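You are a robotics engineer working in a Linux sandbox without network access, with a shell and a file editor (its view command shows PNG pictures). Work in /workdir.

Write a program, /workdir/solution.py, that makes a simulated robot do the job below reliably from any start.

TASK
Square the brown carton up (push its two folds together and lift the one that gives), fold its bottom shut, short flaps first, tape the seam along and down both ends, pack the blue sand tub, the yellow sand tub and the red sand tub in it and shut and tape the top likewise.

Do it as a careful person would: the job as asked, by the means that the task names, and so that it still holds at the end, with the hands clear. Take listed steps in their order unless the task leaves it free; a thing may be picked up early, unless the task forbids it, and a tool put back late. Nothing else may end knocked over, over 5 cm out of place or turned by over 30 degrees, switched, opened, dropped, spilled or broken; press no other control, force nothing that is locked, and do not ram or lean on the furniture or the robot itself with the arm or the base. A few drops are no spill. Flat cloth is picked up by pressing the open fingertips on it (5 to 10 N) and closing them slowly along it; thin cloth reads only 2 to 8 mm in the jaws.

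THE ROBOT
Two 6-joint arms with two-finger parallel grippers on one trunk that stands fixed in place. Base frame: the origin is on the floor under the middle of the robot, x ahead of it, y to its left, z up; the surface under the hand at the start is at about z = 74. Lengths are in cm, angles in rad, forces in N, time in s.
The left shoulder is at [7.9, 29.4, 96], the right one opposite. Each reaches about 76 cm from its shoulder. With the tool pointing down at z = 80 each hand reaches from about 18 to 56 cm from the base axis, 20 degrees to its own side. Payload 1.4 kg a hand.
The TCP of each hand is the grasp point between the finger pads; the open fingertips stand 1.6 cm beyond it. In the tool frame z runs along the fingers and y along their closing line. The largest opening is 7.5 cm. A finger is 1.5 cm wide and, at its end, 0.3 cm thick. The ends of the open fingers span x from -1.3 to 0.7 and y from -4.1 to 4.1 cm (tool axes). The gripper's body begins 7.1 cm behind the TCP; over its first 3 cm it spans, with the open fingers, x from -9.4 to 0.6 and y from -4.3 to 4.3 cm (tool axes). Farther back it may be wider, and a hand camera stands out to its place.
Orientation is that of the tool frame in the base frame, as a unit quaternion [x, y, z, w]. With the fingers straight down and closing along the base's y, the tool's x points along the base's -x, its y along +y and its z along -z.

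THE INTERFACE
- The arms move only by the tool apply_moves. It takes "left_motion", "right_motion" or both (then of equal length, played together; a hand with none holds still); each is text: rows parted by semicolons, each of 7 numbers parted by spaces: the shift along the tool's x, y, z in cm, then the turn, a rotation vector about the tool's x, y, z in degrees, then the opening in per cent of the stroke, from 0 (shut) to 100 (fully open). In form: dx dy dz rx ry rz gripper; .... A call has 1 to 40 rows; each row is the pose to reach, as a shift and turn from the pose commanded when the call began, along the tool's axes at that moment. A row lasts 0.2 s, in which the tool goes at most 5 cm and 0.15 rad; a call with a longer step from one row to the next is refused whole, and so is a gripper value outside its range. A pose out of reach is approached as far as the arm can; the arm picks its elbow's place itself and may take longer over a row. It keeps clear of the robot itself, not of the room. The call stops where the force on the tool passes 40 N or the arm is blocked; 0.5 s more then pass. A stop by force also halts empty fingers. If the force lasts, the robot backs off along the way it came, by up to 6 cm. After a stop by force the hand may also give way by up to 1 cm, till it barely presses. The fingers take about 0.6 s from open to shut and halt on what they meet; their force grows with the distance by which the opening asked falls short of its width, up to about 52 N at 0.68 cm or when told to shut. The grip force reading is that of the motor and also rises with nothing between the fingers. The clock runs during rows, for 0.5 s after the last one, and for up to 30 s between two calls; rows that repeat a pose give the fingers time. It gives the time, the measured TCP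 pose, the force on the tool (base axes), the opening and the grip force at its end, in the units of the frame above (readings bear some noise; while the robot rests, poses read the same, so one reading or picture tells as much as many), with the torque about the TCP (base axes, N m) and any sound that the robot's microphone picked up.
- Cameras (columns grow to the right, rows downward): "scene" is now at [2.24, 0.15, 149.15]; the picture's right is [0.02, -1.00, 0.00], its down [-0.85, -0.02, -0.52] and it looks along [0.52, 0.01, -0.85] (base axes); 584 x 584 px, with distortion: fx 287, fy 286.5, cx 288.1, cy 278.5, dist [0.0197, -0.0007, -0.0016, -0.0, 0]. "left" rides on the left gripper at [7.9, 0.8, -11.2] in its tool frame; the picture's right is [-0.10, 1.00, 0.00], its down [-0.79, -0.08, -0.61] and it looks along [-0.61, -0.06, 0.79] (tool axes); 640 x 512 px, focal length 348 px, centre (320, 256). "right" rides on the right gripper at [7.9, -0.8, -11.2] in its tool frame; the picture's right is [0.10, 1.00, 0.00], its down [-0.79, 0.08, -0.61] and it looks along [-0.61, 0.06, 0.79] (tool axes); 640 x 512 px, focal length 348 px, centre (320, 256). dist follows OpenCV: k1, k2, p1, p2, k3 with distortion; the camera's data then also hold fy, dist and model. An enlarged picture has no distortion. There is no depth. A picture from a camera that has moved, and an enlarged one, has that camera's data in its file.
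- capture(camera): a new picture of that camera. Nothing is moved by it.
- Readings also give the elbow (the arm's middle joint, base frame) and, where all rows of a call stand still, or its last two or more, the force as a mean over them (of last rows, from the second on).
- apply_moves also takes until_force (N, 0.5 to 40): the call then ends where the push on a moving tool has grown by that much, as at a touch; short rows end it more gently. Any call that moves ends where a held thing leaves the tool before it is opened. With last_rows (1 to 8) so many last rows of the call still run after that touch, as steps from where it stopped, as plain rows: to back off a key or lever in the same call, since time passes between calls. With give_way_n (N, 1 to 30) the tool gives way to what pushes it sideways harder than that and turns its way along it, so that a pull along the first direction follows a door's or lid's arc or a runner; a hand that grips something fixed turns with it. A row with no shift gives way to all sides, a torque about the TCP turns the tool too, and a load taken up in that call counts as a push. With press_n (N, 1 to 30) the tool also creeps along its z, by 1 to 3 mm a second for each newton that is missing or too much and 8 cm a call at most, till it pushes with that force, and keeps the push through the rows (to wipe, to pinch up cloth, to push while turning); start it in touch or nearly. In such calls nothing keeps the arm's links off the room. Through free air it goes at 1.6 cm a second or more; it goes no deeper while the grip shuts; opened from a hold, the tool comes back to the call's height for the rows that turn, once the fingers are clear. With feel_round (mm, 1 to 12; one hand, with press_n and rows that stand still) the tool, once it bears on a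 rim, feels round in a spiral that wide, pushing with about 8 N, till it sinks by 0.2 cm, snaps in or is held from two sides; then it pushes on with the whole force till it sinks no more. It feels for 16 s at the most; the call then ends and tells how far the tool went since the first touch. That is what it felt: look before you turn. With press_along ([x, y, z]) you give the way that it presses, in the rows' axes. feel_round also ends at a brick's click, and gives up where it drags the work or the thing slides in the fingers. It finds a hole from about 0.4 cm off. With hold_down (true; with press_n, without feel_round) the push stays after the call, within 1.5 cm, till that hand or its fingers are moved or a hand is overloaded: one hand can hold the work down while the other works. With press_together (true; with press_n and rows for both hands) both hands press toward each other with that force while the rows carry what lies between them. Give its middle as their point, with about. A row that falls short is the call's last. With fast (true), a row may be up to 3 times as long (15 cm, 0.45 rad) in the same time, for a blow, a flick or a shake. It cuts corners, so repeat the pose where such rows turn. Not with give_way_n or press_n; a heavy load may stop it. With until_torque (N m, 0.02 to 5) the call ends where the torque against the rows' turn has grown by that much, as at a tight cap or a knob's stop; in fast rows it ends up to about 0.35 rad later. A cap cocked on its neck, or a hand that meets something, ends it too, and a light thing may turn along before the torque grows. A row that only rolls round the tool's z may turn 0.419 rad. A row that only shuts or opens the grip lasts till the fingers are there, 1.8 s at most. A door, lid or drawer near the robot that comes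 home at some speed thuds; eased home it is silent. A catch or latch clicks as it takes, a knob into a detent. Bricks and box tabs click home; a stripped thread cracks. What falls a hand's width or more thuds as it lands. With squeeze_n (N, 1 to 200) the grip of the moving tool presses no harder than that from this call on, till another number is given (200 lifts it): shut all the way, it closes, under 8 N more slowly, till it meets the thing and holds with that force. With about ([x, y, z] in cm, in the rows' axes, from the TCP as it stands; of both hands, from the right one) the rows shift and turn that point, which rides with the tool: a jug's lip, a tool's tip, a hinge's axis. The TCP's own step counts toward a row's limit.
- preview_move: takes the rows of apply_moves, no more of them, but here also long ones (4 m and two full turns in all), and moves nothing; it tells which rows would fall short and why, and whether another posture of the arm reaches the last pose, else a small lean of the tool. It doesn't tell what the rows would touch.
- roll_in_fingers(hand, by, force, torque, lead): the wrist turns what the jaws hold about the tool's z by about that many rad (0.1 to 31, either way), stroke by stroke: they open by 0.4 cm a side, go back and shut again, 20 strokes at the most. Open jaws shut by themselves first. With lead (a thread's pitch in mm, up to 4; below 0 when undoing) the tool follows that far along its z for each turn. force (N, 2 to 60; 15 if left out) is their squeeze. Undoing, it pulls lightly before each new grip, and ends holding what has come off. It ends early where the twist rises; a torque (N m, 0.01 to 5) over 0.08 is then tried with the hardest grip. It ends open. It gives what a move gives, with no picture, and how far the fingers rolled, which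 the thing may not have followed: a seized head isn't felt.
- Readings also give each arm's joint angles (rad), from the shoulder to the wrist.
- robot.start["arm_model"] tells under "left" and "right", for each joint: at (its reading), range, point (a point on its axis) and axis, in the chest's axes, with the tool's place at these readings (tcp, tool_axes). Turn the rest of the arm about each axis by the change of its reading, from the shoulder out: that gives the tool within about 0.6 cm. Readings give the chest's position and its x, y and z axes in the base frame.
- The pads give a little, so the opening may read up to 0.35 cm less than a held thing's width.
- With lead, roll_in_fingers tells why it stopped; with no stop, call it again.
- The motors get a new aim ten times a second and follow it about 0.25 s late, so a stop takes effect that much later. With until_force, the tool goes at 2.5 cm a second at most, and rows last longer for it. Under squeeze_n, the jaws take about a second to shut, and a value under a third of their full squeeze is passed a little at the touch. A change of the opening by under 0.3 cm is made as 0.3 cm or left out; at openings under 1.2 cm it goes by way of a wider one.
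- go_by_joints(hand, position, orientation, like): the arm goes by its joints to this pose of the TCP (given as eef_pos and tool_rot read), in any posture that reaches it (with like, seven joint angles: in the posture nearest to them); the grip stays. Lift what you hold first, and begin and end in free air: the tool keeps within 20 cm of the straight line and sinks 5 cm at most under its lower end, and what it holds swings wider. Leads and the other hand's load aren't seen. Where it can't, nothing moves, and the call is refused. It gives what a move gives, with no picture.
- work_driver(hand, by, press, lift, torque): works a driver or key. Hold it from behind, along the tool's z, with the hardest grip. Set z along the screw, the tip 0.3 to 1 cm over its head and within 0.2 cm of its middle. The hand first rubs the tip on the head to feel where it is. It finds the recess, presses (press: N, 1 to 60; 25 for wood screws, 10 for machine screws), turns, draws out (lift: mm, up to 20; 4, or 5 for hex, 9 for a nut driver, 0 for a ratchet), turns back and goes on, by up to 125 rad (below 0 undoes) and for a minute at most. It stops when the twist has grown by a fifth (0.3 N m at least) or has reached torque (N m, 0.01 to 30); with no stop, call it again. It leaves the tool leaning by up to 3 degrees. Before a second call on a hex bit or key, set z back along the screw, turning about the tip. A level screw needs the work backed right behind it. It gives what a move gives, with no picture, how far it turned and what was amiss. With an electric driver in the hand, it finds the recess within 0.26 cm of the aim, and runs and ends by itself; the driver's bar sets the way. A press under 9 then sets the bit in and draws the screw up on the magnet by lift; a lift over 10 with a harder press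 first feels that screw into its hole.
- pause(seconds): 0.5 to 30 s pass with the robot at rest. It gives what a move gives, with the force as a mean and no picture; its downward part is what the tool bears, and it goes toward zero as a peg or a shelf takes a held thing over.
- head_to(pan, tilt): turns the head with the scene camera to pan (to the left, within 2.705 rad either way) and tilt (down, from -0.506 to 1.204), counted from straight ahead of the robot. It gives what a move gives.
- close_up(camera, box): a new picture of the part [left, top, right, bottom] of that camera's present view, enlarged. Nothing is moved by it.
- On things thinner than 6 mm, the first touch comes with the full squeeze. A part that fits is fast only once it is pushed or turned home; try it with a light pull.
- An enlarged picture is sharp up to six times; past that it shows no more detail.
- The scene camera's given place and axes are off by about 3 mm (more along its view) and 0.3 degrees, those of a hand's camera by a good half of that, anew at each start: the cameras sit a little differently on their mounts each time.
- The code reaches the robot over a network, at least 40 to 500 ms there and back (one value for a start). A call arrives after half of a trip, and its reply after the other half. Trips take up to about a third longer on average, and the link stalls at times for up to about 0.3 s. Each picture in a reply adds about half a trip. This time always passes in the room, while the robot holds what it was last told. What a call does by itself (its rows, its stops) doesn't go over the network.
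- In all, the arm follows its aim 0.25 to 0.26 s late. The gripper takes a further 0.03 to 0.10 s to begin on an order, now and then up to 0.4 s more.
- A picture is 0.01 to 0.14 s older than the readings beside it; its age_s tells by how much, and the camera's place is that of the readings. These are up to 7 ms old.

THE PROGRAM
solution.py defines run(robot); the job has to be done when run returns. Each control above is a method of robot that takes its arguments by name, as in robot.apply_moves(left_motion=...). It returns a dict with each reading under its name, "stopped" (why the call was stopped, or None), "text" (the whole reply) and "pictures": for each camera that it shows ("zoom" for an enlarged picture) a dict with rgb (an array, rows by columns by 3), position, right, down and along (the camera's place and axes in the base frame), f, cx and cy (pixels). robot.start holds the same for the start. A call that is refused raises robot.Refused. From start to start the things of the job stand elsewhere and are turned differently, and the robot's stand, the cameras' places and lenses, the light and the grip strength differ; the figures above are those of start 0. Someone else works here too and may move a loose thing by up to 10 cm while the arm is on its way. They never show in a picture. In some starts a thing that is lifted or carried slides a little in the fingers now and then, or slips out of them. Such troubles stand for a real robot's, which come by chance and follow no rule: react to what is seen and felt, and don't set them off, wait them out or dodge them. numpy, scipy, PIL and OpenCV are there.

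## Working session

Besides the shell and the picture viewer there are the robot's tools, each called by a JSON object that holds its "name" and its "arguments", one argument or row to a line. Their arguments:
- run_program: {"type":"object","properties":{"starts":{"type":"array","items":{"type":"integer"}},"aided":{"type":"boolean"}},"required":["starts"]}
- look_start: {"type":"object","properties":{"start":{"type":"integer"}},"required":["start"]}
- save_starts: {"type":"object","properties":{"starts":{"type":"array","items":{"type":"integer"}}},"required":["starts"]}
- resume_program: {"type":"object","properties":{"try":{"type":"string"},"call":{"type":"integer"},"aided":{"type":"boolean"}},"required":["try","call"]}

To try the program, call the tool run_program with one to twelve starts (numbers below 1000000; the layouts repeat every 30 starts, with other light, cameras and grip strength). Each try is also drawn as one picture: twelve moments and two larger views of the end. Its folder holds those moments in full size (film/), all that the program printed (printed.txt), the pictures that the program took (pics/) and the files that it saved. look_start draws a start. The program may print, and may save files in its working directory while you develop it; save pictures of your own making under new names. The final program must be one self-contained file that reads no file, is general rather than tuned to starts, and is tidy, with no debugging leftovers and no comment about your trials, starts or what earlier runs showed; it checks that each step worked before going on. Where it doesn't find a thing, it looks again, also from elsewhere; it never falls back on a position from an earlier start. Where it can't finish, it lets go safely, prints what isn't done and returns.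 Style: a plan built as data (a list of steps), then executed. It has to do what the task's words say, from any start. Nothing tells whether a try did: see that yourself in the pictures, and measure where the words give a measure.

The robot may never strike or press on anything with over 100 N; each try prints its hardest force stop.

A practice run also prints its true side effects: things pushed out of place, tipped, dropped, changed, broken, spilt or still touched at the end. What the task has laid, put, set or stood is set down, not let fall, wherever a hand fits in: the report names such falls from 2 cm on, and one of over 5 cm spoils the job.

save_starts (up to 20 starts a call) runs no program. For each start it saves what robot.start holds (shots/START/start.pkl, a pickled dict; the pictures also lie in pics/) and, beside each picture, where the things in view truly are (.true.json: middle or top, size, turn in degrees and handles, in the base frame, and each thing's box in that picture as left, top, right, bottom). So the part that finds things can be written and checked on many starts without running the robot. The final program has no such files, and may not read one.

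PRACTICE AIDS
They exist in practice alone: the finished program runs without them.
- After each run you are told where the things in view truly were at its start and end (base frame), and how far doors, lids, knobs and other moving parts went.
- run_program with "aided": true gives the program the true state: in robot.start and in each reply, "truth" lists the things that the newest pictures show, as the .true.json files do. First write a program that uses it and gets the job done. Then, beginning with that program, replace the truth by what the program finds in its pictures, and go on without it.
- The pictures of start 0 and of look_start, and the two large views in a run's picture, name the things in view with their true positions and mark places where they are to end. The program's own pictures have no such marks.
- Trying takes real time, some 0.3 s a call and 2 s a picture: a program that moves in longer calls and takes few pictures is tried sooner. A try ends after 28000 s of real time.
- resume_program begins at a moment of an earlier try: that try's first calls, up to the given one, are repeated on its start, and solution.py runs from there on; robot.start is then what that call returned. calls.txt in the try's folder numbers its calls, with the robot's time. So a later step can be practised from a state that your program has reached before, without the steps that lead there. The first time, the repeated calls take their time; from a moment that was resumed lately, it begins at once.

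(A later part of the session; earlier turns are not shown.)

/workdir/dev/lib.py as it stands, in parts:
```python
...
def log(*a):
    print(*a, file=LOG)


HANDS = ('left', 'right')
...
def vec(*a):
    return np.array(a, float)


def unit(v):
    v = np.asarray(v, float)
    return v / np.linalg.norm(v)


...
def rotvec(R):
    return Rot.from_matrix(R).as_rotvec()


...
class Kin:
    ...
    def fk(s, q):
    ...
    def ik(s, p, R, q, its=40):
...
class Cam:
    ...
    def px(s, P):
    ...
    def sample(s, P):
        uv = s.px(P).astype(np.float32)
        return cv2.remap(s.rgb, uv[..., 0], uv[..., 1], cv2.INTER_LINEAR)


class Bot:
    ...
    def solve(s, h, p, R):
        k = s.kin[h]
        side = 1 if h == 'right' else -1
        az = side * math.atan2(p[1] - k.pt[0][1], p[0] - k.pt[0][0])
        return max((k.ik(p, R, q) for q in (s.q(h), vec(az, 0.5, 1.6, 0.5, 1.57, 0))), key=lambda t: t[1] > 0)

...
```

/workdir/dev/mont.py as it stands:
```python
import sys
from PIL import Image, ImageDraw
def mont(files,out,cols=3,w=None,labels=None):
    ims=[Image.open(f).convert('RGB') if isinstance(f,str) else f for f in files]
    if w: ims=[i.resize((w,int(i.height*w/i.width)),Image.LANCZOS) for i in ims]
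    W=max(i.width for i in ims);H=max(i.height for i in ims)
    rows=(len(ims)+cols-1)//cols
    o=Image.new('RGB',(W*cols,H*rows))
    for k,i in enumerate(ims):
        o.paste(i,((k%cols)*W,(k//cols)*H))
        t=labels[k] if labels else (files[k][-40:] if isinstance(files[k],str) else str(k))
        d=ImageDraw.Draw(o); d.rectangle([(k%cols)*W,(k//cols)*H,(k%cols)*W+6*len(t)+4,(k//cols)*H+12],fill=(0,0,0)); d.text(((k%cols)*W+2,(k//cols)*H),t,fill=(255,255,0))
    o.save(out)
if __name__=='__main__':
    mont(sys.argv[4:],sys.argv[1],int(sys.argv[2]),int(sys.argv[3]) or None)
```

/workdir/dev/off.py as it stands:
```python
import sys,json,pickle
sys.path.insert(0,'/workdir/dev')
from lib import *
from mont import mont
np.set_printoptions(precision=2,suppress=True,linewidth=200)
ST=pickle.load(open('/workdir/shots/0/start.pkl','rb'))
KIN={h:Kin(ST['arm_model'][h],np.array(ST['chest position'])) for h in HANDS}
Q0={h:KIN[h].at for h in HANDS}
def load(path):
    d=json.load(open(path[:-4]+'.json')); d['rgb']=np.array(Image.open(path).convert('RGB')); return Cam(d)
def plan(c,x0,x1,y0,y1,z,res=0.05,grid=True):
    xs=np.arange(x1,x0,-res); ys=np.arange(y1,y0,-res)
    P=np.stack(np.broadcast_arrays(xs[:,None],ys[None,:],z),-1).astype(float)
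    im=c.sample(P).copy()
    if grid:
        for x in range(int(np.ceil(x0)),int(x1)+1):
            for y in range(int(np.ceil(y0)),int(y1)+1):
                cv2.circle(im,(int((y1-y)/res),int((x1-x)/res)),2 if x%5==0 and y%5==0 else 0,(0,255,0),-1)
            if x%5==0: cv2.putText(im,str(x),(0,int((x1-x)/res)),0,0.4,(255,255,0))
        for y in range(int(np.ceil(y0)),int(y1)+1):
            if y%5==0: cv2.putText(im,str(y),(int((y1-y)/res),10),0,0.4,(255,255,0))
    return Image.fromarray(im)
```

```bash
cd /workdir; cat > dev/align.py <<'E'
from lib import *


def features(rgb):
    f = np.log(rgb.astype(np.float32) + 8)
    return np.dstack([f[..., 0] - f[..., 2], f.mean(2)])


def gripper_mask():
    m = np.ones((512, 640), np.uint8)
    cv2.fillPoly(m, [np.array([(10, 512), (10, 360), (205, 180), (250, 180), (245, 350), (385, 350), (385, 190), (435, 190), (620, 360), (620, 512)])], 0)
    return m


def soft(a, m, s):
    return cv2.GaussianBlur(a * m[..., None], (0, 0), s) / (cv2.GaussianBlur(m, (0, 0), s)[..., None] + 1e-4)


def locate_camera(cam, P, T, valid, eu, ew, res):
    F, M = features(cam.rgb), gripper_mask()
    for s, its in ((12, 6), (6, 5), (3, 5), (1.2, 6)):
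        for _ in range(its):
            d = P - cam.p
            uv = cam.px(P).astype(np.float32)
            I = cv2.remap(F, uv[..., 0], uv[..., 1], cv2.INTER_LINEAR)
            m = (cv2.remap(M, uv[..., 0], uv[..., 1], cv2.INTER_NEAREST) * valid * (d @ cam.R[2] > 3)).astype(np.float32)
            use = cv2.erode(m, np.ones((5, 5))) > 0
            if use.sum() < 500:
                return None
            a, b = (soft(x, m, s) - soft(x, m, 4 * s + 4) for x in (I, T))
            a, b = a / a[use].std(0), b / b[use].std(0)
            gw, gu = np.gradient((a + b) / 2, res, axis=(0, 1))
            rows, rhs = [], []
            for c, wt in ((0, 1.0), (1, 0.3 if s > 4 else 1.0)):
                g = gu[use, c, None] * eu + gw[use, c, None] * ew
                g = g - Z * ((g * d[use]).sum(1) / d[use][:, 2])[:, None]
                e = (a - b)[use, c]
                k = wt / np.sqrt(1 + (e / 0.5) ** 2)
                rows.append(np.c_[g, np.cross(d[use], g) / 30] * k[:, None])
                rhs.append(e * k)
            J, e = np.vstack(rows), np.concatenate(rhs)
            H = J.T @ J
            x = np.linalg.solve(H + np.eye(6) * np.trace(H) * (2e-3 if s > 4 else 1e-5), J.T @ e)
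            cam.p = cam.p + x[:3]
            cam.R = cam.R @ Rot.from_rotvec(x[3:] / 30).as_matrix().T
    return float((a * b)[use].mean()), H
E
cat > tmp/a.py <<'E'
from off import *
from align import *
import copy
def mk(d):
    c=Cam.__new__(Cam); c.__dict__.update(copy.deepcopy(d)); return c
res={}
for st in (28,5,3):
    D=pickle.load(open('runs/009_start%d/cal.pkl'%st,'rb'))
    z=mk(D['zoom']); T=D['truth']
    d=vec(*T['brown carton back top flap']['centre'])-T['brown carton back bottom flap']['centre']
    w=unit(d); u=np.cross(w,Z); O=vec(*T['brown carton left wall']['centre'][:2],0)+3.45*u
    r=0.2; us=np.arange(-13.5,29,r); ws=np.arange(-13.5,16,r); U,W=np.meshgrid(us,ws)
    ins=(U>-11.3)&(U<26.3)&(abs(W)<12.9)
    H=np.where(ins,np.minimum(74.65+(U+11)*0.04,75.25),74)
    P=O+U[...,None]*u+W[...,None]*w+H[...,None]*Z
    Tm=features(z.sample(P)); valid=((W>-11.8)|(Tm[...,0]<-9)).astype(np.uint8)
    out=[];ims=[]
    for h,cd,q,pose,cmd in D['views']:
        c=mk(cd); c0=mk(cd)
        s=locate_camera(c,P,Tm,valid,u,w,r)
        if s is None: print('none'); continue
        dR=c.R.T@c0.R
        dR=Rot.from_matrix(dR).as_matrix()
        p=c.p+dR@(pose[0]-c0.p); R=dR@pose[1]
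        k=Kin(D['model'][h],vec(0,0,96)); 
        k.lo=k.lo-1;k.hi=k.hi+1
        qr=k.ik(*pose,q)[0]; qt=k.ik(p,R,q)[0]
        sd=np.sqrt(np.diag(np.linalg.inv(s[1]))).max()
        if st==28: print(h[0],'%.2f %.3f'%(s[0],sd),'q',q,'dp',p-pose[0],'dr',np.degrees(rotvec(dR)).round(1),'dq',np.degrees(qt-qr).round(1))
        out.append((h,s[0],sd,q,pose,(p,R),cmd))
    res[st]=(out,D['model'])
pickle.dump(res,open('tmp/calres.pkl','wb'))
E
time ./py tmp/a.py
```

```text
r 0.69 0.032 q [0.75 0.37 1.65 1.1  2.08 1.22] dp [ 0.43 -1.71  0.27] dr [-2.4  1.8  3. ] dq [-2.1 -0.5  0.3  0.3  0.5 -5.8]
r 0.82 0.047 q [-0.   -0.63  2.35  0.85  1.5  -1.68] dp [ 0.03 -0.2  -0.6 ] dr [-2.4  2.4  2.6] dq [-0.1  1.9 -0.3  1.1  0.7 -3.5]
r 0.80 0.042 q [-0.36  0.15  1.69  1.16  1.16 -1.81] dp [-0.01  0.33 -0.12] dr [-0.9  2.   3.2] dq [ 1.   1.8 -2.3  3.1  1.3 -2.6]
r 0.84 0.034 q [ 0.99 -0.18  2.33  0.9   2.32 -0.25] dp [ 0.8  -1.09  0.77] dr [-5.   1.9  2.6] dq [-2.3  0.  -0.6  1.   0.8 -6.9]
r 0.73 0.042 q [-0.64  0.11  1.62  1.42  1.06 -0.72] dp [-0.55  0.01  0.78] dr [-0.7  1.3  3.1] dq [ 0.4  0.8 -2.9  4.1  1.3 -3. ]
r 0.90 0.044 q [0.54 0.15 1.55 1.39 1.79 0.65] dp [ 0.05 -1.21 -0.08] dr [-2.6  1.6  3.3] dq [-0.9  0.8 -0.4  1.3  1.3 -4.4]
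r 0.74 0.040 q [ 0.63 -0.13  2.14  0.91  1.91  0.88] dp [ 0.36 -1.53 -0.11] dr [-3.1  1.8  2.9] dq [-2.4  1.  -0.7  1.   0.4 -5.8]
r 0.64 0.047 q [-0.43 -0.3   2.37  0.76  1.16 -0.72] dp [-0.93  0.03  0.43] dr [-1.   2.3  2.1] dq [ 0.4 -0.2 -1.5  4.3  1.3 -2.4]
r 0.68 0.034 q [0.58 0.33 1.71 0.96 1.92 1.79] dp [-0.3  -1.71 -0.4 ] dr [-2.9  1.6  3.9] dq [-1.6 -0.6  1.4 -0.1  0.8 -6.1]
r 0.47 0.061 q [ 0.1  -0.13  2.28  0.48  1.57 -1.66] dp [-2.43 -0.6   1.88] dr [-5.1  2.3  0.4] dq [ 1.9 -4.8 -0.9  8.6  4.9 -0.9]
r 0.89 0.051 q [ 0.38 -0.35  1.89  1.32  1.74  0.56] dp [ 0.06 -1.05 -0.08] dr [-3.  2.  3.] dq [-1.2  1.7 -1.1  1.6  0.8 -4.7]
r 0.88 0.042 q [ 0.12  0.19  1.74  1.02  1.67 -0.09] dp [-0.27 -0.27  0.22] dr [-2.5  2.5  3.2] dq [ 0.9  1.5 -2.1  3.1  1.8 -2.7]
r 0.90 0.026 q [0.74 0.48 1.3  1.33 2.03 0.5 ] dp [ 0.43 -1.03  0.28] dr [-3.6  2.1  3.2] dq [-0.7  1.7 -2.3  2.7  1.2 -4.4]
r 0.65 0.039 q [0.75 0.46 1.56 1.16 2.   0.75] dp [ 0.27 -1.47 -0.2 ] dr [-3.3  1.2  3.8] dq [-0.8  0.   1.3 -0.3  1.9 -5. ]
r 0.86 0.051 q [ 0.02  0.34  1.73  0.89  1.6  -0.86] dp [ 0.01 -0.21  0.76] dr [-2.1  4.1  2.8] dq [ 0.6  3.  -5.7  6.8  1.6 -2.5]
r 0.50 0.039 q [-0.68  0.55  1.66  1.11  0.88 -0.91] dp [-0.37 -0.08  0.28] dr [-0.2  0.3  2.8] dq [ 0.1  0.7 -1.8  3.3  0.8 -3.4]
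r 0.98 0.045 q [-0.17 -0.03  2.08  0.75  1.23  1.56] dp [-0.18 -0.35 -0.89] dr [-1.8  1.8  2.5] dq [-0.2  2.3 -1.5  1.8  1.1 -3.4]
r 0.97 0.054 q [ 0.72  0.1   1.95  0.94  2.17 -1.02] dp [ 0.36 -0.6   0.15] dr [-4.5  2.2  2.6] dq [-0.5  1.3 -0.8  1.7  1.5 -4. ]
r 0.65 0.035 q [-0.95  0.33  2.    1.16  0.81 -0.35] dp [0.02 0.31 0.3 ] dr [0.4 0.2 2.8] dq [ 1.2  1.  -1.8  2.7  0.5 -2.2]
r 0.60 0.047 q [0.77 0.07 2.17 0.79 2.24 0.9 ] dp [ 0.68 -1.87  0.26] dr [-3.4  2.2  3.2] dq [-3.1 -0.6  0.6 -1.1  0.2 -8.2]
r 0.74 0.062 q [ 0.63  0.3   2.    0.7   2.14 -0.97] dp [ 0.02 -1.26  5.54] dr [-3.7  9.1  3.4] dq [ -2.5  -1.5 -12.3  19.9  -2.7  -6.6]
r 0.76 0.033 q [-0.07  0.21  1.96  0.68  1.38 -0.52] dp [-0.36 -0.32 -0.07] dr [-1.9  2.1  3. ] dq [ 0.4  1.2 -1.6  3.   1.3 -3.2]
l 0.05 0.061 q [0.11 1.43 0.37 1.24 0.38 0.7 ] dp [-0.09  7.78  0.31] dr [ 0.1  4.1 -8. ] dq [ -7.3   1.8  -0.2  36.8   3.6 -37.2]
l 0.47 0.053 q [ 0.33  0.28  1.99  0.47  0.89 -0.15] dp [ 3.   -1.08  2.07] dr [1.1 2.2 1. ] dq [  0.2   5.8 -13.4   9.3   0.8   1.3]
l 0.51 0.060 q [ 0.83  0.61  0.92  1.22  1.54 -0.  ] dp [1.52 4.02 1.94] dr [ 2.5  9.9 -2. ] dq [ -7.   14.8 -31.8  26.6  -7.6  -7. ]
l 0.30 0.083 q [ 0.73  0.01  2.15  0.26  1.47 -0.33] dp [-3.69  6.33 -0.41] dr [-1.8  4.3  0.1] dq [ -7.8 -13.5  11.9   4.5  -8.   -3.3]
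l 0.14 0.064 q [0.62 0.87 1.44 0.17 0.9  1.79] dp [ 1.28  7.72 -3.31] dr [-7.1  3.8 -8.1] dq [-10.5   6.9  -1.2   6.4 -16.9 -16.7]
l 0.30 0.084 q [ 0.75  0.08  2.15  0.23  1.45 -0.37] dp [-4.21  6.21  0.38] dr [0.7 2.  2. ] dq [ -3.8 -15.3  12.5   4.8  -1.7  -0.9]
l 0.18 0.079 q [0.6  0.19 1.94 0.45 1.14 0.73] dp [-2.32  2.89  3.26] dr [ 9.2  3.8 -4.6] dq [  0.   -1.2 -10.8  23.2   2.8  -7.1]
l 0.80 0.049 q [0.43 1.06 1.02 0.63 0.73 1.68] dp [ 0.36  0.51 -1.02] dr [ 3.   7.3 -0. ] dq [ -0.7   7.7 -14.4  15.3  -0.5  -0.9]
l 0.51 0.101 q [ 0.9   0.31  1.59  0.75  1.63 -0.28] dp [-0.33  4.34  1.04] dr [ 2.7  7.1 -1.7] dq [-5.7 -2.  -1.7 10.3 -6.4 -5.2]
l 0.78 0.040 q [0.36 0.65 1.67 0.21 0.78 1.49] dp [ 0.34  0.13 -1.07] dr [2.6 7.1 0.2] dq [-0.3  4.1 -7.1 10.6 -0.1 -0.1]
l 0.57 0.101 q [ 0.33  0.33  1.32  1.15  1.13 -1.05] dp [-2.26 -0.49 -0.24] dr [3.4 5.2 1.8] dq [ 2.6  0.7 -1.6  5.3  2.6  4.2]
l 0.66 0.078 q [ 0.89  0.21  1.52  0.9   1.72 -0.78] dp [ 0.62  2.2  -1.28] dr [ 4.   5.4 -0.6] dq [-3.7  2.7 -2.7  6.1 -3.2 -3.2]
l 0.27 0.089 q [0.2  0.15 2.42 0.   0.79 0.09] dp [-2.18  3.46 -0.57] dr [-1.2  5.  -0.2] dq [-7.3 -0.3  1.  10.4 -5.1 -8.6]
l 0.30 0.066 q [ 0.11  0.3   2.02  0.5   0.74 -0.46] dp [ 1.59 -1.57 -2.15] dr [-1.   5.3 -2.6] dq [ 1.6 10.4 -9.1  4.4 -1.8 -0.7]
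l 0.66 0.050 q [0.33 0.72 1.29 0.96 0.77 0.78] dp [-0.52 -0.03  0.28] dr [3.3 5.9 1.4] dq [ 0.5  2.2 -4.7  7.5  1.5  2.4]
l 0.67 0.055 q [ 0.04 -0.36  2.32  0.76  0.62  0.88] dp [-0.18 -1.13 -0.57] dr [0.5 6.4 0.8] dq [ 3.2  1.9 -0.2 -0.1  1.7  6.1]
l 0.63 0.098 q [ 0.52  0.69  0.81  1.34  1.28 -0.94] dp [-1.91  0.51 -0.27] dr [4.6 4.8 1.9] dq [ 1.3  3.2 -5.9  8.4  2.4  2.8]
l 0.46 0.066 q [ 0.98  0.46  1.7   0.37  1.67 -0.47] dp [-6.84  3.73  3.75] dr [7.  5.  0.6] dq [ 5.5 -9.9  1.8 17.4  2.6  5.6]
l 0.32 0.072 q [ 0.19 -0.27  2.37  0.55  0.84  0.17] dp [-1.13  0.91 -1.7 ] dr [-0.1  5.  -0.3] dq [-2.4  2.9  1.4  2.6 -2.  -2.8]
l 0.18 0.074 q [ 0.25 -0.01  2.2   0.45  0.78  0.26] dp [ 0.32  1.6  -3.03] dr [-0.   0.7 -4.5] dq [ -3.3   7.1  -1.    2.2  -3.4 -10.5]
l 0.67 0.064 q [-0.06  0.14  2.01  0.83  0.45  1.08] dp [-0.   -1.13  0.8 ] dr [0.7 6.3 0.7] dq [ 2.2 -0.1 -2.2  3.   1.4  6.2]
l 0.23 0.107 q [ 0.27 -0.18  2.38  0.41  0.87 -0.45] dp [-7.15  8.52  4.3 ] dr [3.4 1.6 3.3] dq [-19.4 -18.6  -1.5  36.6  -3.1 -21.8]
real	1m8.694s
user	1m8.200s
sys	0m0.354s
```

```bash
cd /workdir; cat > dev/align.py <<'E'
from lib import *


def card(rgb):
    f = cv2.GaussianBlur(rgb.astype(np.float32), (0, 0), 0.6)
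    r, g, b = f[..., 0], f[..., 1], f[..., 2]
    d = r - b
    like = (d > 0.25 * r) & (d < 0.65 * r) & (abs(g - b - 0.5 * d) < 0.14 * d) & (r > 90)
    level = np.median(d[like]) if like.sum() > 200 else 80
    return np.clip((d / level - 0.45) / 0.3, 0, 1).astype(np.float32)


def gripper_mask():
    m = np.ones((512, 640), np.uint8)
    cv2.fillPoly(m, [np.array([(10, 512), (10, 360), (205, 180), (250, 180), (245, 350), (385, 350), (385, 190), (435, 190), (620, 360), (620, 512)])], 0)
    return m


def soft(a, m, s):
    return cv2.GaussianBlur(a * m, (0, 0), s) / (cv2.GaussianBlur(m, (0, 0), s) + 1e-4)


def residual(cam, F, M, P, T, valid, eu, ew, res, s):
    d = P - cam.p
    uv = cam.px(P).astype(np.float32)
    I = cv2.remap(F, uv[..., 0], uv[..., 1], cv2.INTER_LINEAR)
    m = (cv2.remap(M, uv[..., 0], uv[..., 1], cv2.INTER_NEAREST) * valid * (d @ cam.R[2] > 3)).astype(np.float32)
    use = cv2.erode(m, np.ones((3, 3))) > 0
    a, b = soft(I, m, s), soft(T, m, s)
    gw, gu = np.gradient((a + b) / 2, res, axis=(0, 1))
    use &= np.hypot(gw, gu) > 0.02 / (s * res)
    g = gu[use, None] * eu + gw[use, None] * ew
    g = g - Z * ((g * d[use]).sum(1) / d[use][:, 2])[:, None]
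    e = (a - b)[use]
    k = 1 / np.sqrt(1 + (e / (0.15 if s < 2 else 0.4)) ** 2)
    J = np.c_[g, np.cross(d[use], g) / 30] * k[:, None]
    return J.T @ J, J.T @ (e * k), float(np.sqrt((e ** 2).mean())) if len(e) else 1, np.dstack([I * m, T * m, T * m])


def locate_camera(cam, P, T, valid, eu, ew, res, sched=((10, 5), (5, 4), (2.5, 4), (1.2, 6))):
    F, M = card(cam.rgb), gripper_mask()
    for s, its in sched:
        for _ in range(its):
            H, g, e, im = residual(cam, F, M, P, T, valid, eu, ew, res, s)
            if np.trace(H) <= 0:
                return None
            x = np.linalg.solve(H + np.eye(6) * np.trace(H) * (2e-3 if s > 4 else 1e-5), g)
            cam.p = cam.p + x[:3]
            cam.R = cam.R @ Rot.from_rotvec(x[3:] / 30).as_matrix().T
    return e, H, im
E
cat > tmp/a.py <<'E'
from off import *
from align import *
from scipy.optimize import least_squares
import copy
def mk(d):
    c=Cam.__new__(Cam); c.__dict__.update(copy.deepcopy(d)); return c
res={}
for st in (28,5,3):
    D=pickle.load(open('runs/009_start%d/cal.pkl'%st,'rb'))
    z=mk(D['zoom']); T=D['truth']
    d=vec(*T['brown carton back top flap']['centre'])-T['brown carton back bottom flap']['centre']
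    w=unit(d); u=np.cross(w,Z); O=vec(*T['brown carton left wall']['centre'][:2],0)+3.45*u
    r=0.2; us=np.arange(-14.5,30,r); ws=np.arange(-13.5,17,r); U,W=np.meshgrid(us,ws)
    H=np.minimum(74.7+(U+11)*0.037,75.25)
    P=O+U[...,None]*u+W[...,None]*w+H[...,None]*Z
    Tm=card(z.sample(P)); valid=((W>-11.8)).astype(np.uint8)
    ims=[];out=[]
    for hand in HANDS:
      k=Kin(D['model'][hand],vec(0,0,96)); k.lo=k.lo-1;k.hi=k.hi+1
      dq=np.zeros(6)
      for rep in range(2):
        o=[]
        for h,cd,q,pose,cmd in D['views']:
            if h!=hand: continue
            c=mk(cd); c0=mk(cd)
            qr=k.ik(*pose,q)[0]; p1,R1=k.fk(qr+dq)[:2]; dR=R1@pose[1].T
            c.p=p1+dR@(c.p-pose[0]); c.R=c.R@dR.T
            s=locate_camera(c,P,Tm,valid,u,w,r) if rep==0 else locate_camera(c,P,Tm,valid,u,w,r,((5,3),(2.5,4),(1.2,6)))
            if s is None: continue
            dR=Rot.from_matrix(c.R.T@c0.R).as_matrix()
            p=c.p+dR@(pose[0]-c0.p); R=dR@pose[1]
            qt=k.ik(p,R,q)[0]
            o.append((h,s[0],s[1],qr,pose,(p,R),cmd,qt,c.p))
            if rep and st==28: ims.append(Image.fromarray((s[2]*255).astype(np.uint8)))
        good=sorted(o,key=lambda t:t[1])[:10]
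        dq=np.median([t[7]-t[3] for t in good],0)
      print(st,hand,np.degrees(dq))
      for t in o:
        if st==28 and t[1]<0.25: print(' %.2f %.3f'%(t[1],np.sqrt(np.diag(np.linalg.inv(t[2]))).max()),'q',t[3].round(1),'dp',(t[5][0]-t[4][0]).round(1),'dr',np.degrees(rotvec(t[5][1]@t[4][1].T)).round(1),'dq',np.degrees(t[7]-t[3]).round(1))
      out+=o
    res[st]=(out,D['model'])
    if ims: mont(ims,'tmp/m.png',8)
pickle.dump(res,open('tmp/calres.pkl','wb'))
E
time ./py tmp/a.py
```

```text
28 left [-1.26  5.05 -6.18  8.24 -1.38 -1.26]
 0.17 0.610 q [ 0.8  0.6  0.9  1.2  1.5 -0. ] dp [ 0.3  2.  -1.2] dr [4.5 5.2 0. ] dq [-2.3  5.3 -7.1  8.8 -1.4 -1.9]
 0.22 0.698 q [ 0.7  0.   2.1  0.3  1.5 -0.3] dp [ 0.   1.4 -1.9] dr [4.  5.5 0. ] dq [-2.2  4.  -2.8  5.8 -1.9 -1.4]
 0.06 0.436 q [0.6 0.9 1.4 0.2 0.9 1.8] dp [ 0.7  1.1 -1.6] dr [ 3.9  6.6 -0.2] dq [-1.6  4.5 -8.  12.  -1.4 -1.5]
 0.24 0.671 q [ 0.8  0.1  2.2  0.2  1.5 -0.4] dp [ 0.6  1.5 -1.9] dr [4.  5.6 0. ] dq [-3.   5.  -4.   6.1 -2.3 -2. ]
 0.09 0.626 q [0.6 0.2 1.9 0.5 1.1 0.7] dp [ 0.3  1.2 -1.4] dr [ 3.4  6.1 -0.2] dq [-2.   4.8 -4.7  7.7 -1.6 -1.9]
 0.05 0.396 q [0.4 1.1 1.  0.6 0.7 1.7] dp [ 0.4  0.6 -1.2] dr [ 2.5  7.1 -0.2] dq [ -0.8   7.5 -13.4  14.2  -0.9  -1.1]
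 0.19 0.566 q [ 0.9  0.3  1.6  0.7  1.6 -0.3] dp [ 0.7  2.  -1.6] dr [4.7 4.9 0. ] dq [-2.9  3.9 -3.4  6.1 -1.9 -2.3]
 0.11 0.427 q [0.4 0.7 1.7 0.2 0.8 1.5] dp [ 0.7  0.3 -1.4] dr [ 1.9  7.4 -0.4] dq [-0.9  5.6 -8.5 11.2 -1.3 -1. ]
 0.23 0.831 q [ 0.3  0.3  1.3  1.2  1.1 -1.1] dp [-0.8  0.3 -1.2] dr [1.6 6.5 0.4] dq [-0.3  4.3 -4.3  6.4 -0.6  0.4]
 0.17 0.805 q [ 0.9  0.2  1.5  0.9  1.7 -0.8] dp [-0.6  1.7 -1.1] dr [5.1 4.1 0.4] dq [-0.9  1.9 -1.7  6.2 -0.2 -0.5]
 0.21 0.783 q [0.2 0.2 2.4 0.  0.8 0.1] dp [ 2.  -0.8 -1.6] dr [ 0.4  7.1 -1.2] dq [  0.3  10.5 -10.5   7.3  -1.4  -0.4]
 0.21 0.845 q [ 0.1  0.3  2.   0.5  0.7 -0.5] dp [ 1.1 -0.9 -1. ] dr [-0.1  7.2 -0.7] dq [ 0.9  8.3 -9.1  7.5 -0.8  0.8]
 0.13 0.422 q [0.3 0.7 1.3 1.  0.8 0.8] dp [ 0.5  0.5 -0.3] dr [1.8 7.  0.2] dq [ -0.9   6.7 -10.3  11.4  -0.6  -1. ]
 0.20 0.902 q [ 0.  -0.4  2.3  0.8  0.6  0.9] dp [ 1.2 -0.2 -0.9] dr [-0.6  7.4 -0.4] dq [ 0.2  7.8 -3.5  2.9 -0.9  0.3]
 0.21 0.754 q [ 0.5  0.7  0.8  1.3  1.3 -0.9] dp [-0.4  1.1 -1.6] dr [2.5 6.2 0.5] dq [-1.2  7.  -9.4  9.2 -1.  -0.6]
 0.14 0.418 q [ 1.   0.5  1.7  0.4  1.7 -0.5] dp [ 0.5  2.  -1.9] dr [ 5.1  4.1 -0.2] dq [-2.3  2.9 -2.4  5.9 -1.7 -1.9]
 0.19 0.936 q [ 0.2 -0.3  2.4  0.6  0.8  0.2] dp [ 1.1 -0.2 -1.3] dr [ 0.4  7.2 -0.5] dq [-0.6  9.5 -5.2  3.5 -1.3 -0.9]
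 0.21 0.935 q [ 0.2 -0.   2.2  0.5  0.8  0.3] dp [ 0.7  0.3 -0.9] dr [ 1.   7.2 -0.1] dq [-1.2  7.  -6.1  7.2 -1.1 -1.3]
 0.21 0.859 q [-0.1  0.1  2.   0.8  0.4  1.1] dp [ 1.5 -0.6 -0.7] dr [-1.2  7.3 -0.4] dq [ 1.2  6.5 -5.3  4.3 -0.7  2.1]
28 right [-0.24  1.57 -1.18  2.11  1.21 -3.85]
 0.12 0.399 q [0.8 0.4 1.7 1.1 2.1 1.2] dp [ 0.2 -1.2 -0.1] dr [-4.2  1.6  2.8] dq [-0.6  1.4 -1.2  1.9  2.  -3.9]
 0.08 0.406 q [-0.  -0.6  2.4  0.8  1.5 -1.7] dp [ 0.  -0.4 -0.6] dr [-2.3  2.4  2.8] dq [-1.   1.8 -0.4  1.2 -0.  -4.4]
 0.07 0.346 q [-0.4  0.2  1.7  1.2  1.2 -1.8] dp [ 0.   0.1 -0.4] dr [-0.4  1.8  3.5] dq [ 0.3  2.2 -2.2  3.   0.6 -3.6]
 0.06 0.274 q [ 1.  -0.2  2.3  0.9  2.3 -0.2] dp [ 0.5 -1.1  0.4] dr [-4.9  1.   2.6] dq [-1.3 -0.3  0.8  0.3  1.6 -5.6]
 0.18 0.712 q [-0.6  0.1  1.6  1.4  1.1 -0.7] dp [ 0.5  0.1 -0.5] dr [0.3 1.1 3.7] dq [ 1.4  2.8 -2.   1.6  0.4 -2.6]
 0.09 0.529 q [0.5 0.2 1.6 1.4 1.8 0.6] dp [ 0.  -0.9 -0. ] dr [-3.2  1.8  3.3] dq [-0.2  1.5 -1.3  2.1  1.7 -3.7]
 0.12 0.403 q [ 0.6 -0.1  2.1  0.9  1.9  0.9] dp [ 0.1 -1.3 -0.1] dr [-3.8  1.6  3. ] dq [-1.1  1.2 -0.7  1.4  1.3 -4.7]
 0.16 0.416 q [-0.4 -0.3  2.4  0.8  1.2 -0.7] dp [ 0.2  0.1 -0.4] dr [-0.8  1.8  3.1] dq [ 1.3  2.6 -1.4  1.   0.9 -2.4]
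 0.15 0.366 q [0.6 0.3 1.7 1.  1.9 1.8] dp [-0.1 -1.2 -0.4] dr [-3.9  2.   3. ] dq [-0.6  1.3 -1.3  2.3  1.8 -4.1]
 0.07 0.321 q [ 0.1 -0.1  2.3  0.5  1.6 -1.7] dp [-0.1 -0.2 -0.5] dr [-2.5  2.5  3.1] dq [-0.3  1.6 -1.1  2.2  0.5 -4. ]
 0.12 0.448 q [ 0.4 -0.3  1.9  1.3  1.7  0.6] dp [-0.1 -1.1 -0.1] dr [-2.9  1.8  3.2] dq [-1.3  1.1 -0.5  1.3  0.8 -5. ]
 0.07 0.322 q [ 0.1  0.2  1.7  1.   1.7 -0.1] dp [-0.1 -0.5 -0. ] dr [-2.   2.3  3.5] dq [ 0.2  1.5 -1.6  2.3  1.1 -3.6]
 0.12 0.351 q [0.7 0.5 1.3 1.3 2.  0.5] dp [ 0.3 -0.8  0.1] dr [-4.1  1.7  3.1] dq [-0.1  1.8 -1.8  2.4  1.8 -3.6]
 0.12 0.402 q [0.7 0.5 1.6 1.2 2.  0.7] dp [ 0.2 -1.   0. ] dr [-3.9  1.7  3.3] dq [-0.3  1.5 -1.3  2.1  2.  -3.8]
 0.07 0.343 q [ 0.   0.3  1.7  0.9  1.6 -0.9] dp [-0.  -0.1 -0.1] dr [-1.8  2.7  3.2] dq [ 0.5  1.9 -2.3  3.   1.2 -2.9]
 0.21 0.773 q [-0.7  0.5  1.7  1.1  0.9 -0.9] dp [-0.4  0.6 -0.1] dr [-0.1 -0.   2.8] dq [ 0.7 -0.1  0.4  1.3  0.5 -2.6]
 0.13 0.509 q [-0.2 -0.   2.1  0.8  1.2  1.6] dp [-0.3 -0.2 -0.8] dr [-2.1  1.7  2.6] dq [ 0.2  1.8 -1.2  1.8  1.4 -3.2]
 0.08 0.483 q [ 0.7  0.1  2.   0.9  2.2 -1. ] dp [ 0.3 -0.7  0.2] dr [-4.3  2.2  2.8] dq [-0.6  0.8 -0.4  1.6  1.4 -4.3]
 0.20 0.429 q [-0.9  0.3  2.   1.2  0.8 -0.4] dp [ 0.7  0.6 -0.1] dr [0.4 0.1 3.2] dq [ 2.6  1.5 -1.6  1.1  0.1 -0.8]
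 0.17 0.318 q [0.8 0.1 2.2 0.8 2.2 0.9] dp [ 0.2 -1.3  0.1] dr [-4.5  1.7  2.5] dq [-1.   0.7 -0.2  0.7  1.7 -4.9]
 0.09 0.588 q [ 0.6  0.3  2.   0.7  2.1 -1. ] dp [ 0.3 -0.6  0.2] dr [-4.1  2.4  2.8] dq [-0.4  1.1 -0.9  1.9  1.5 -4. ]
 0.07 0.196 q [-0.1  0.2  2.   0.7  1.4 -0.5] dp [-0.2 -0.2 -0.3] dr [-1.8  2.   3.1] dq [ 0.6  1.6 -1.7  2.5  1.2 -3. ]
5 left [-0.47  0.93 -1.59  5.89  2.87 -2.34]
5 right [ 0.04  2.23 -1.78  1.32 -1.39 -1.88]
3 left [ 0.12 -0.65  1.49 -1.95  0.34 -3.81]
3 right [ 2.35  0.76 -0.33 -0.77  2.94  3.21]
real	0m18.066s
user	0m17.818s
sys	0m0.357s
```

View /workdir/tmp/m.png

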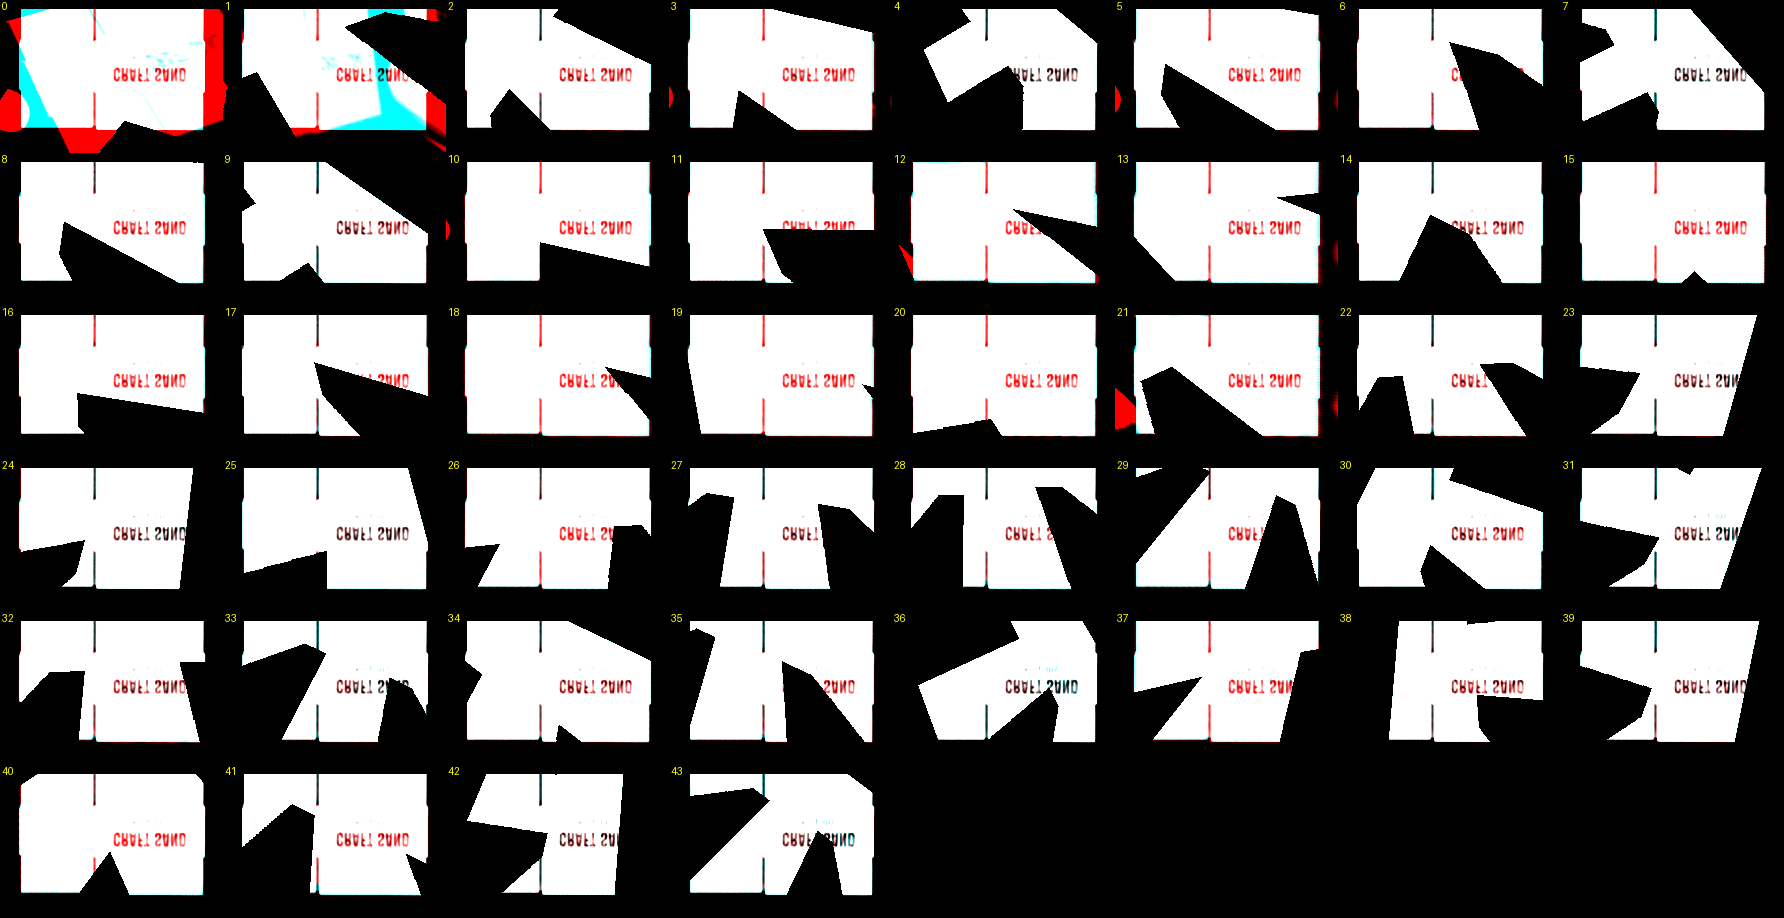

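```bash
cd /workdir; cat > tmp/b.py <<'E'
from off import *
from scipy.optimize import least_squares
res=pickle.load(open('tmp/calres.pkl','rb'))
def grav(k,q):
    p,R,P,A=k.fk(q)
    ms=[(1.4,(P[1]+P[2])/2,1),(1.0,(P[2]+P[3])/2,2),(0.45,(P[3]+P[4])/2,3),(0.4,P[5],4),(0.7,P[5]+4*R[:,2],5)]
    return np.array([sum(m*9.81*np.dot(np.cross(c-P[j],-Z),A[j])/100 for m,c,l in ms if l>=j) for j in range(6)])
for st,(out,model) in res.items():
  for hand in HANDS:
    k=Kin(model[hand],vec(0,0,96))
    o=[t for t in out if t[0]==hand and t[1]<0.25]
    G=[grav(k,t[3]) for t in o]
    for name,idx in (('q',range(6)),('q+base',range(9)),('q+tool',[*range(6),9,10,11]),('q+base+tilt',[*range(9),12,13]),('q+base+tool',range(12)),('q+base+flex',[*range(9),14,15,16])):
        idx=list(idx)
        def f(x,raw=False):
            v=np.zeros(17); v[idx]=x; r=[]
            for t,g in zip(o,G):
                dq=np.radians(v[:6]+np.r_[0,v[14]*g[1],v[15]*g[2],v[16]*g[3],v[16]*g[4],0])
                p,R=k.fk(t[3]+dq)[:2]; p=p+R@v[9:12]
                B=Rot.from_rotvec(np.radians([v[12],v[13],0])).as_matrix(); p=k.pt[0]+B@(p-k.pt[0])+v[6:9]; R=B@R
                dr=rotvec(R@t[5][1].T); dc=p-t[5][0]+np.cross(dr,t[8]-t[5][0])
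                if raw: r.append(np.r_[p-t[5][0],np.degrees(dr)])
                else:
                    C=np.linalg.inv(t[2])*0.3+np.eye(6)*0.08**2
                    r.append(np.linalg.solve(np.linalg.cholesky(C),np.r_[dc,dr*30]))
            return np.array(r) if raw else np.r_[np.concatenate(r),x*0.1]
        s=least_squares(f,np.zeros(len(idx)),loss='soft_l1')
        print(st,hand[0],len(o),'%-12s'%name,'cost %5.1f'%s.cost,'mad',np.median(abs(f(s.x,True)),0),'x',s.x.round(1))
E
time ./py tmp/b.py
```

```text
28 l 19 q            cost 171.3 mad [1.35 0.3  0.56 0.43 0.54 0.8 ] x [-0.6  2.2 -2.5  6.9 -0.   0.2]
28 l 19 q+base       cost  52.6 mad [0.31 0.14 0.16 0.15 0.12 0.19] x [ 0.2  0.1 -0.2  6.8 -0.5  0.6  2.3  0.  -0.6]
28 l 19 q+tool       cost 150.1 mad [1.23 0.32 0.41 0.44 0.61 0.85] x [-0.9  1.5 -2.7  7.8 -0.2 -0.1 -0.1  0.   0.8]
28 l 19 q+base+tilt  cost  47.6 mad [0.34 0.11 0.17 0.18 0.15 0.18] x [ 0.4 -0.  -0.4  7.  -0.8  1.   2.4  0.2 -0.7  0.4 -0.3]
28 l 19 q+base+tool  cost  41.6 mad [0.23 0.13 0.09 0.08 0.12 0.16] x [ 0.3 -0.1  0.3  6.5 -0.6  0.6  2.3  0.6 -0.  -0.3 -0.   0.9]
28 l 19 q+base+flex  cost  47.3 mad [0.29 0.15 0.18 0.15 0.19 0.23] x [ 0.3 -0.5 -0.8  6.7 -0.5  0.7  2.4 -0.1 -0.6  0.   0.2  0.1]
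28 r 22 q            cost 165.5 mad [0.33 0.32 0.07 0.39 0.18 0.18] x [ 0.   0.9 -0.5  1.8  1.5 -3.6]
28 r 22 q+base       cost  71.2 mad [0.09 0.1  0.06 0.27 0.29 0.18] x [ 0.5 -0.3  1.3  1.6  1.3 -3.   1.  -0.1  0.3]
28 r 22 q+tool       cost  81.8 mad [0.19 0.14 0.08 0.34 0.2  0.15] x [ 0.1  0.4 -1.8  3.8  1.4 -3.5 -0.3  0.1  0.9]
28 r 22 q+base+tilt  cost  46.4 mad [0.11 0.1  0.05 0.16 0.12 0.18] x [ 0.5  0.5  1.2  1.5  1.1 -3.   1.  -0.2  0.1 -0.1 -0.8]
28 r 22 q+base+tool  cost  62.1 mad [0.06 0.08 0.06 0.3  0.25 0.18] x [ 0.6  0.   0.8  1.8  1.3 -3.   0.8 -0.3  0.4 -0.2  0.1  0.2]
28 r 22 q+base+flex  cost  60.7 mad [0.1  0.09 0.11 0.22 0.18 0.17] x [ 0.4 -0.2 -1.2  1.3  1.3 -3.1  0.9 -0.1  0.4  0.   0.5 -0.8]
5 l 20 q            cost 125.3 mad [0.28 0.22 0.17 0.18 0.31 0.26] x [-0.6  0.9 -1.7  4.9  2.8 -2. ]
5 l 20 q+base       cost  77.4 mad [0.33 0.2  0.25 0.29 0.29 0.36] x [ 0.6  0.5  0.6  2.8  2.7 -1.1  1.2  0.6  0.5]
5 l 20 q+tool       cost 115.3 mad [0.34 0.2  0.18 0.18 0.3  0.24] x [-0.4  1.5 -2.1  4.7  2.9 -1.9  0.2  0.2 -0.2]
5 l 20 q+base+tilt  cost  69.1 mad [0.23 0.18 0.2  0.28 0.23 0.26] x [ 0.9  0.7  0.4  2.9  2.5 -0.5  1.3  0.9  0.3  0.2 -0.7]
5 l 20 q+base+tool  cost  70.4 mad [0.32 0.14 0.18 0.26 0.29 0.33] x [ 0.6  0.6  0.3  3.   2.7 -1.1  1.2  0.5  0.5  0.2  0.1 -0.1]
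5 l 20 q+base+flex  cost  74.4 mad [0.35 0.23 0.25 0.24 0.25 0.32] x [ 0.6  0.  -0.   2.7  2.7 -1.1  1.3  0.6  0.5  0.   0.1  0.2]
5 r 22 q            cost 206.9 mad [0.33 0.47 0.26 0.4  0.13 0.14] x [ 0.1  1.8 -1.7  1.8 -1.3 -1.9]
5 r 22 q+base       cost  66.6 mad [0.11 0.07 0.09 0.21 0.18 0.18] x [-0.3 -0.7  1.2  1.6 -1.4 -2.3  1.4  0.3 -0.1]
5 r 22 q+tool       cost 120.4 mad [0.31 0.16 0.17 0.36 0.1  0.14] x [-0.3  0.9 -3.3  4.4 -1.5 -2.2 -0.1 -0.3  1.3]
5 r 22 q+base+tilt  cost  59.5 mad [0.1  0.09 0.12 0.09 0.19 0.17] x [-0.1 -0.1  1.   1.8 -1.4 -2.1  1.4  0.3 -0.2  0.1 -0.6]
5 r 22 q+base+tool  cost  59.3 mad [0.11 0.06 0.11 0.23 0.19 0.17] x [-0.2 -0.5  0.3  2.3 -1.5 -2.2  1.2  0.3 -0.2  0.  -0.2  0.1]
5 r 22 q+base+flex  cost  64.9 mad [0.09 0.07 0.1  0.24 0.17 0.16] x [-0.3 -1.   0.5  1.6 -1.4 -2.3  1.4  0.4 -0.   0.   0.2  0.1]
3 l 17 q            cost  98.0 mad [0.44 0.18 0.26 0.14 0.21 0.27] x [-0.1 -0.6  1.1 -2.2  0.1 -4.3]
3 l 17 q+base       cost  72.3 mad [0.3  0.07 0.1  0.1  0.18 0.18] x [-0.2  0.4  0.3 -2.5  0.2 -4.3 -0.7  0.2  0.3]
3 l 17 q+tool       cost  82.6 mad [0.42 0.12 0.18 0.11 0.27 0.27] x [ 0.1 -0.1  1.  -2.5  0.2 -4.2 -0.  -0.  -0.4]
3 l 17 q+base+tilt  cost  69.9 mad [0.28 0.07 0.13 0.15 0.2  0.19] x [-0.2  0.3  0.2 -2.3  0.  -4.1 -0.7  0.2  0.3  0.3 -0.2]
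3 l 17 q+base+tool  cost  69.7 mad [0.28 0.08 0.08 0.11 0.18 0.19] x [-0.2  0.3  0.5 -2.5  0.2 -4.3 -0.8  0.3  0.5 -0.2 -0.   0.3]
3 l 17 q+base+flex  cost  68.0 mad [0.28 0.08 0.11 0.12 0.14 0.15] x [-0.2 -0.1 -1.  -2.5  0.2 -4.3 -0.6  0.1  0.3  0.   0.3  0.1]
3 r 22 q            cost 146.7 mad [0.23 0.22 0.12 0.37 0.14 0.2 ] x [ 1.9  0.7 -0.3 -0.4  2.9  2.7]
3 r 22 q+base       cost  71.6 mad [0.16 0.11 0.1  0.26 0.18 0.08] x [ 0.8 -0.8  0.9 -0.1  2.8  1.8  0.6  0.9 -0.3]
3 r 22 q+tool       cost  96.3 mad [0.12 0.11 0.09 0.33 0.17 0.16] x [ 1.9  0.1 -1.3  1.2  2.9  2.8 -0.2  0.2  0.7]
3 r 22 q+base+tilt  cost  50.6 mad [0.17 0.12 0.08 0.1  0.15 0.07] x [ 0.6 -0.1  0.7 -0.   2.9  1.5  0.6  1.  -0.4  0.2 -0.8]
3 r 22 q+base+tool  cost  58.7 mad [0.07 0.06 0.06 0.26 0.18 0.08] x [ 0.8 -0.5  0.5  0.   2.8  1.8  0.4  0.8  0.  -0.1  0.2  0.3]
3 r 22 q+base+flex  cost  65.5 mad [0.18 0.11 0.07 0.21 0.2  0.06] x [ 0.8 -0.4 -0.7 -0.6  2.8  1.7  0.5  0.9 -0.  -0.   0.4 -0.7]
real	0m16.856s
user	0m16.982s
sys	0m0.044s
```

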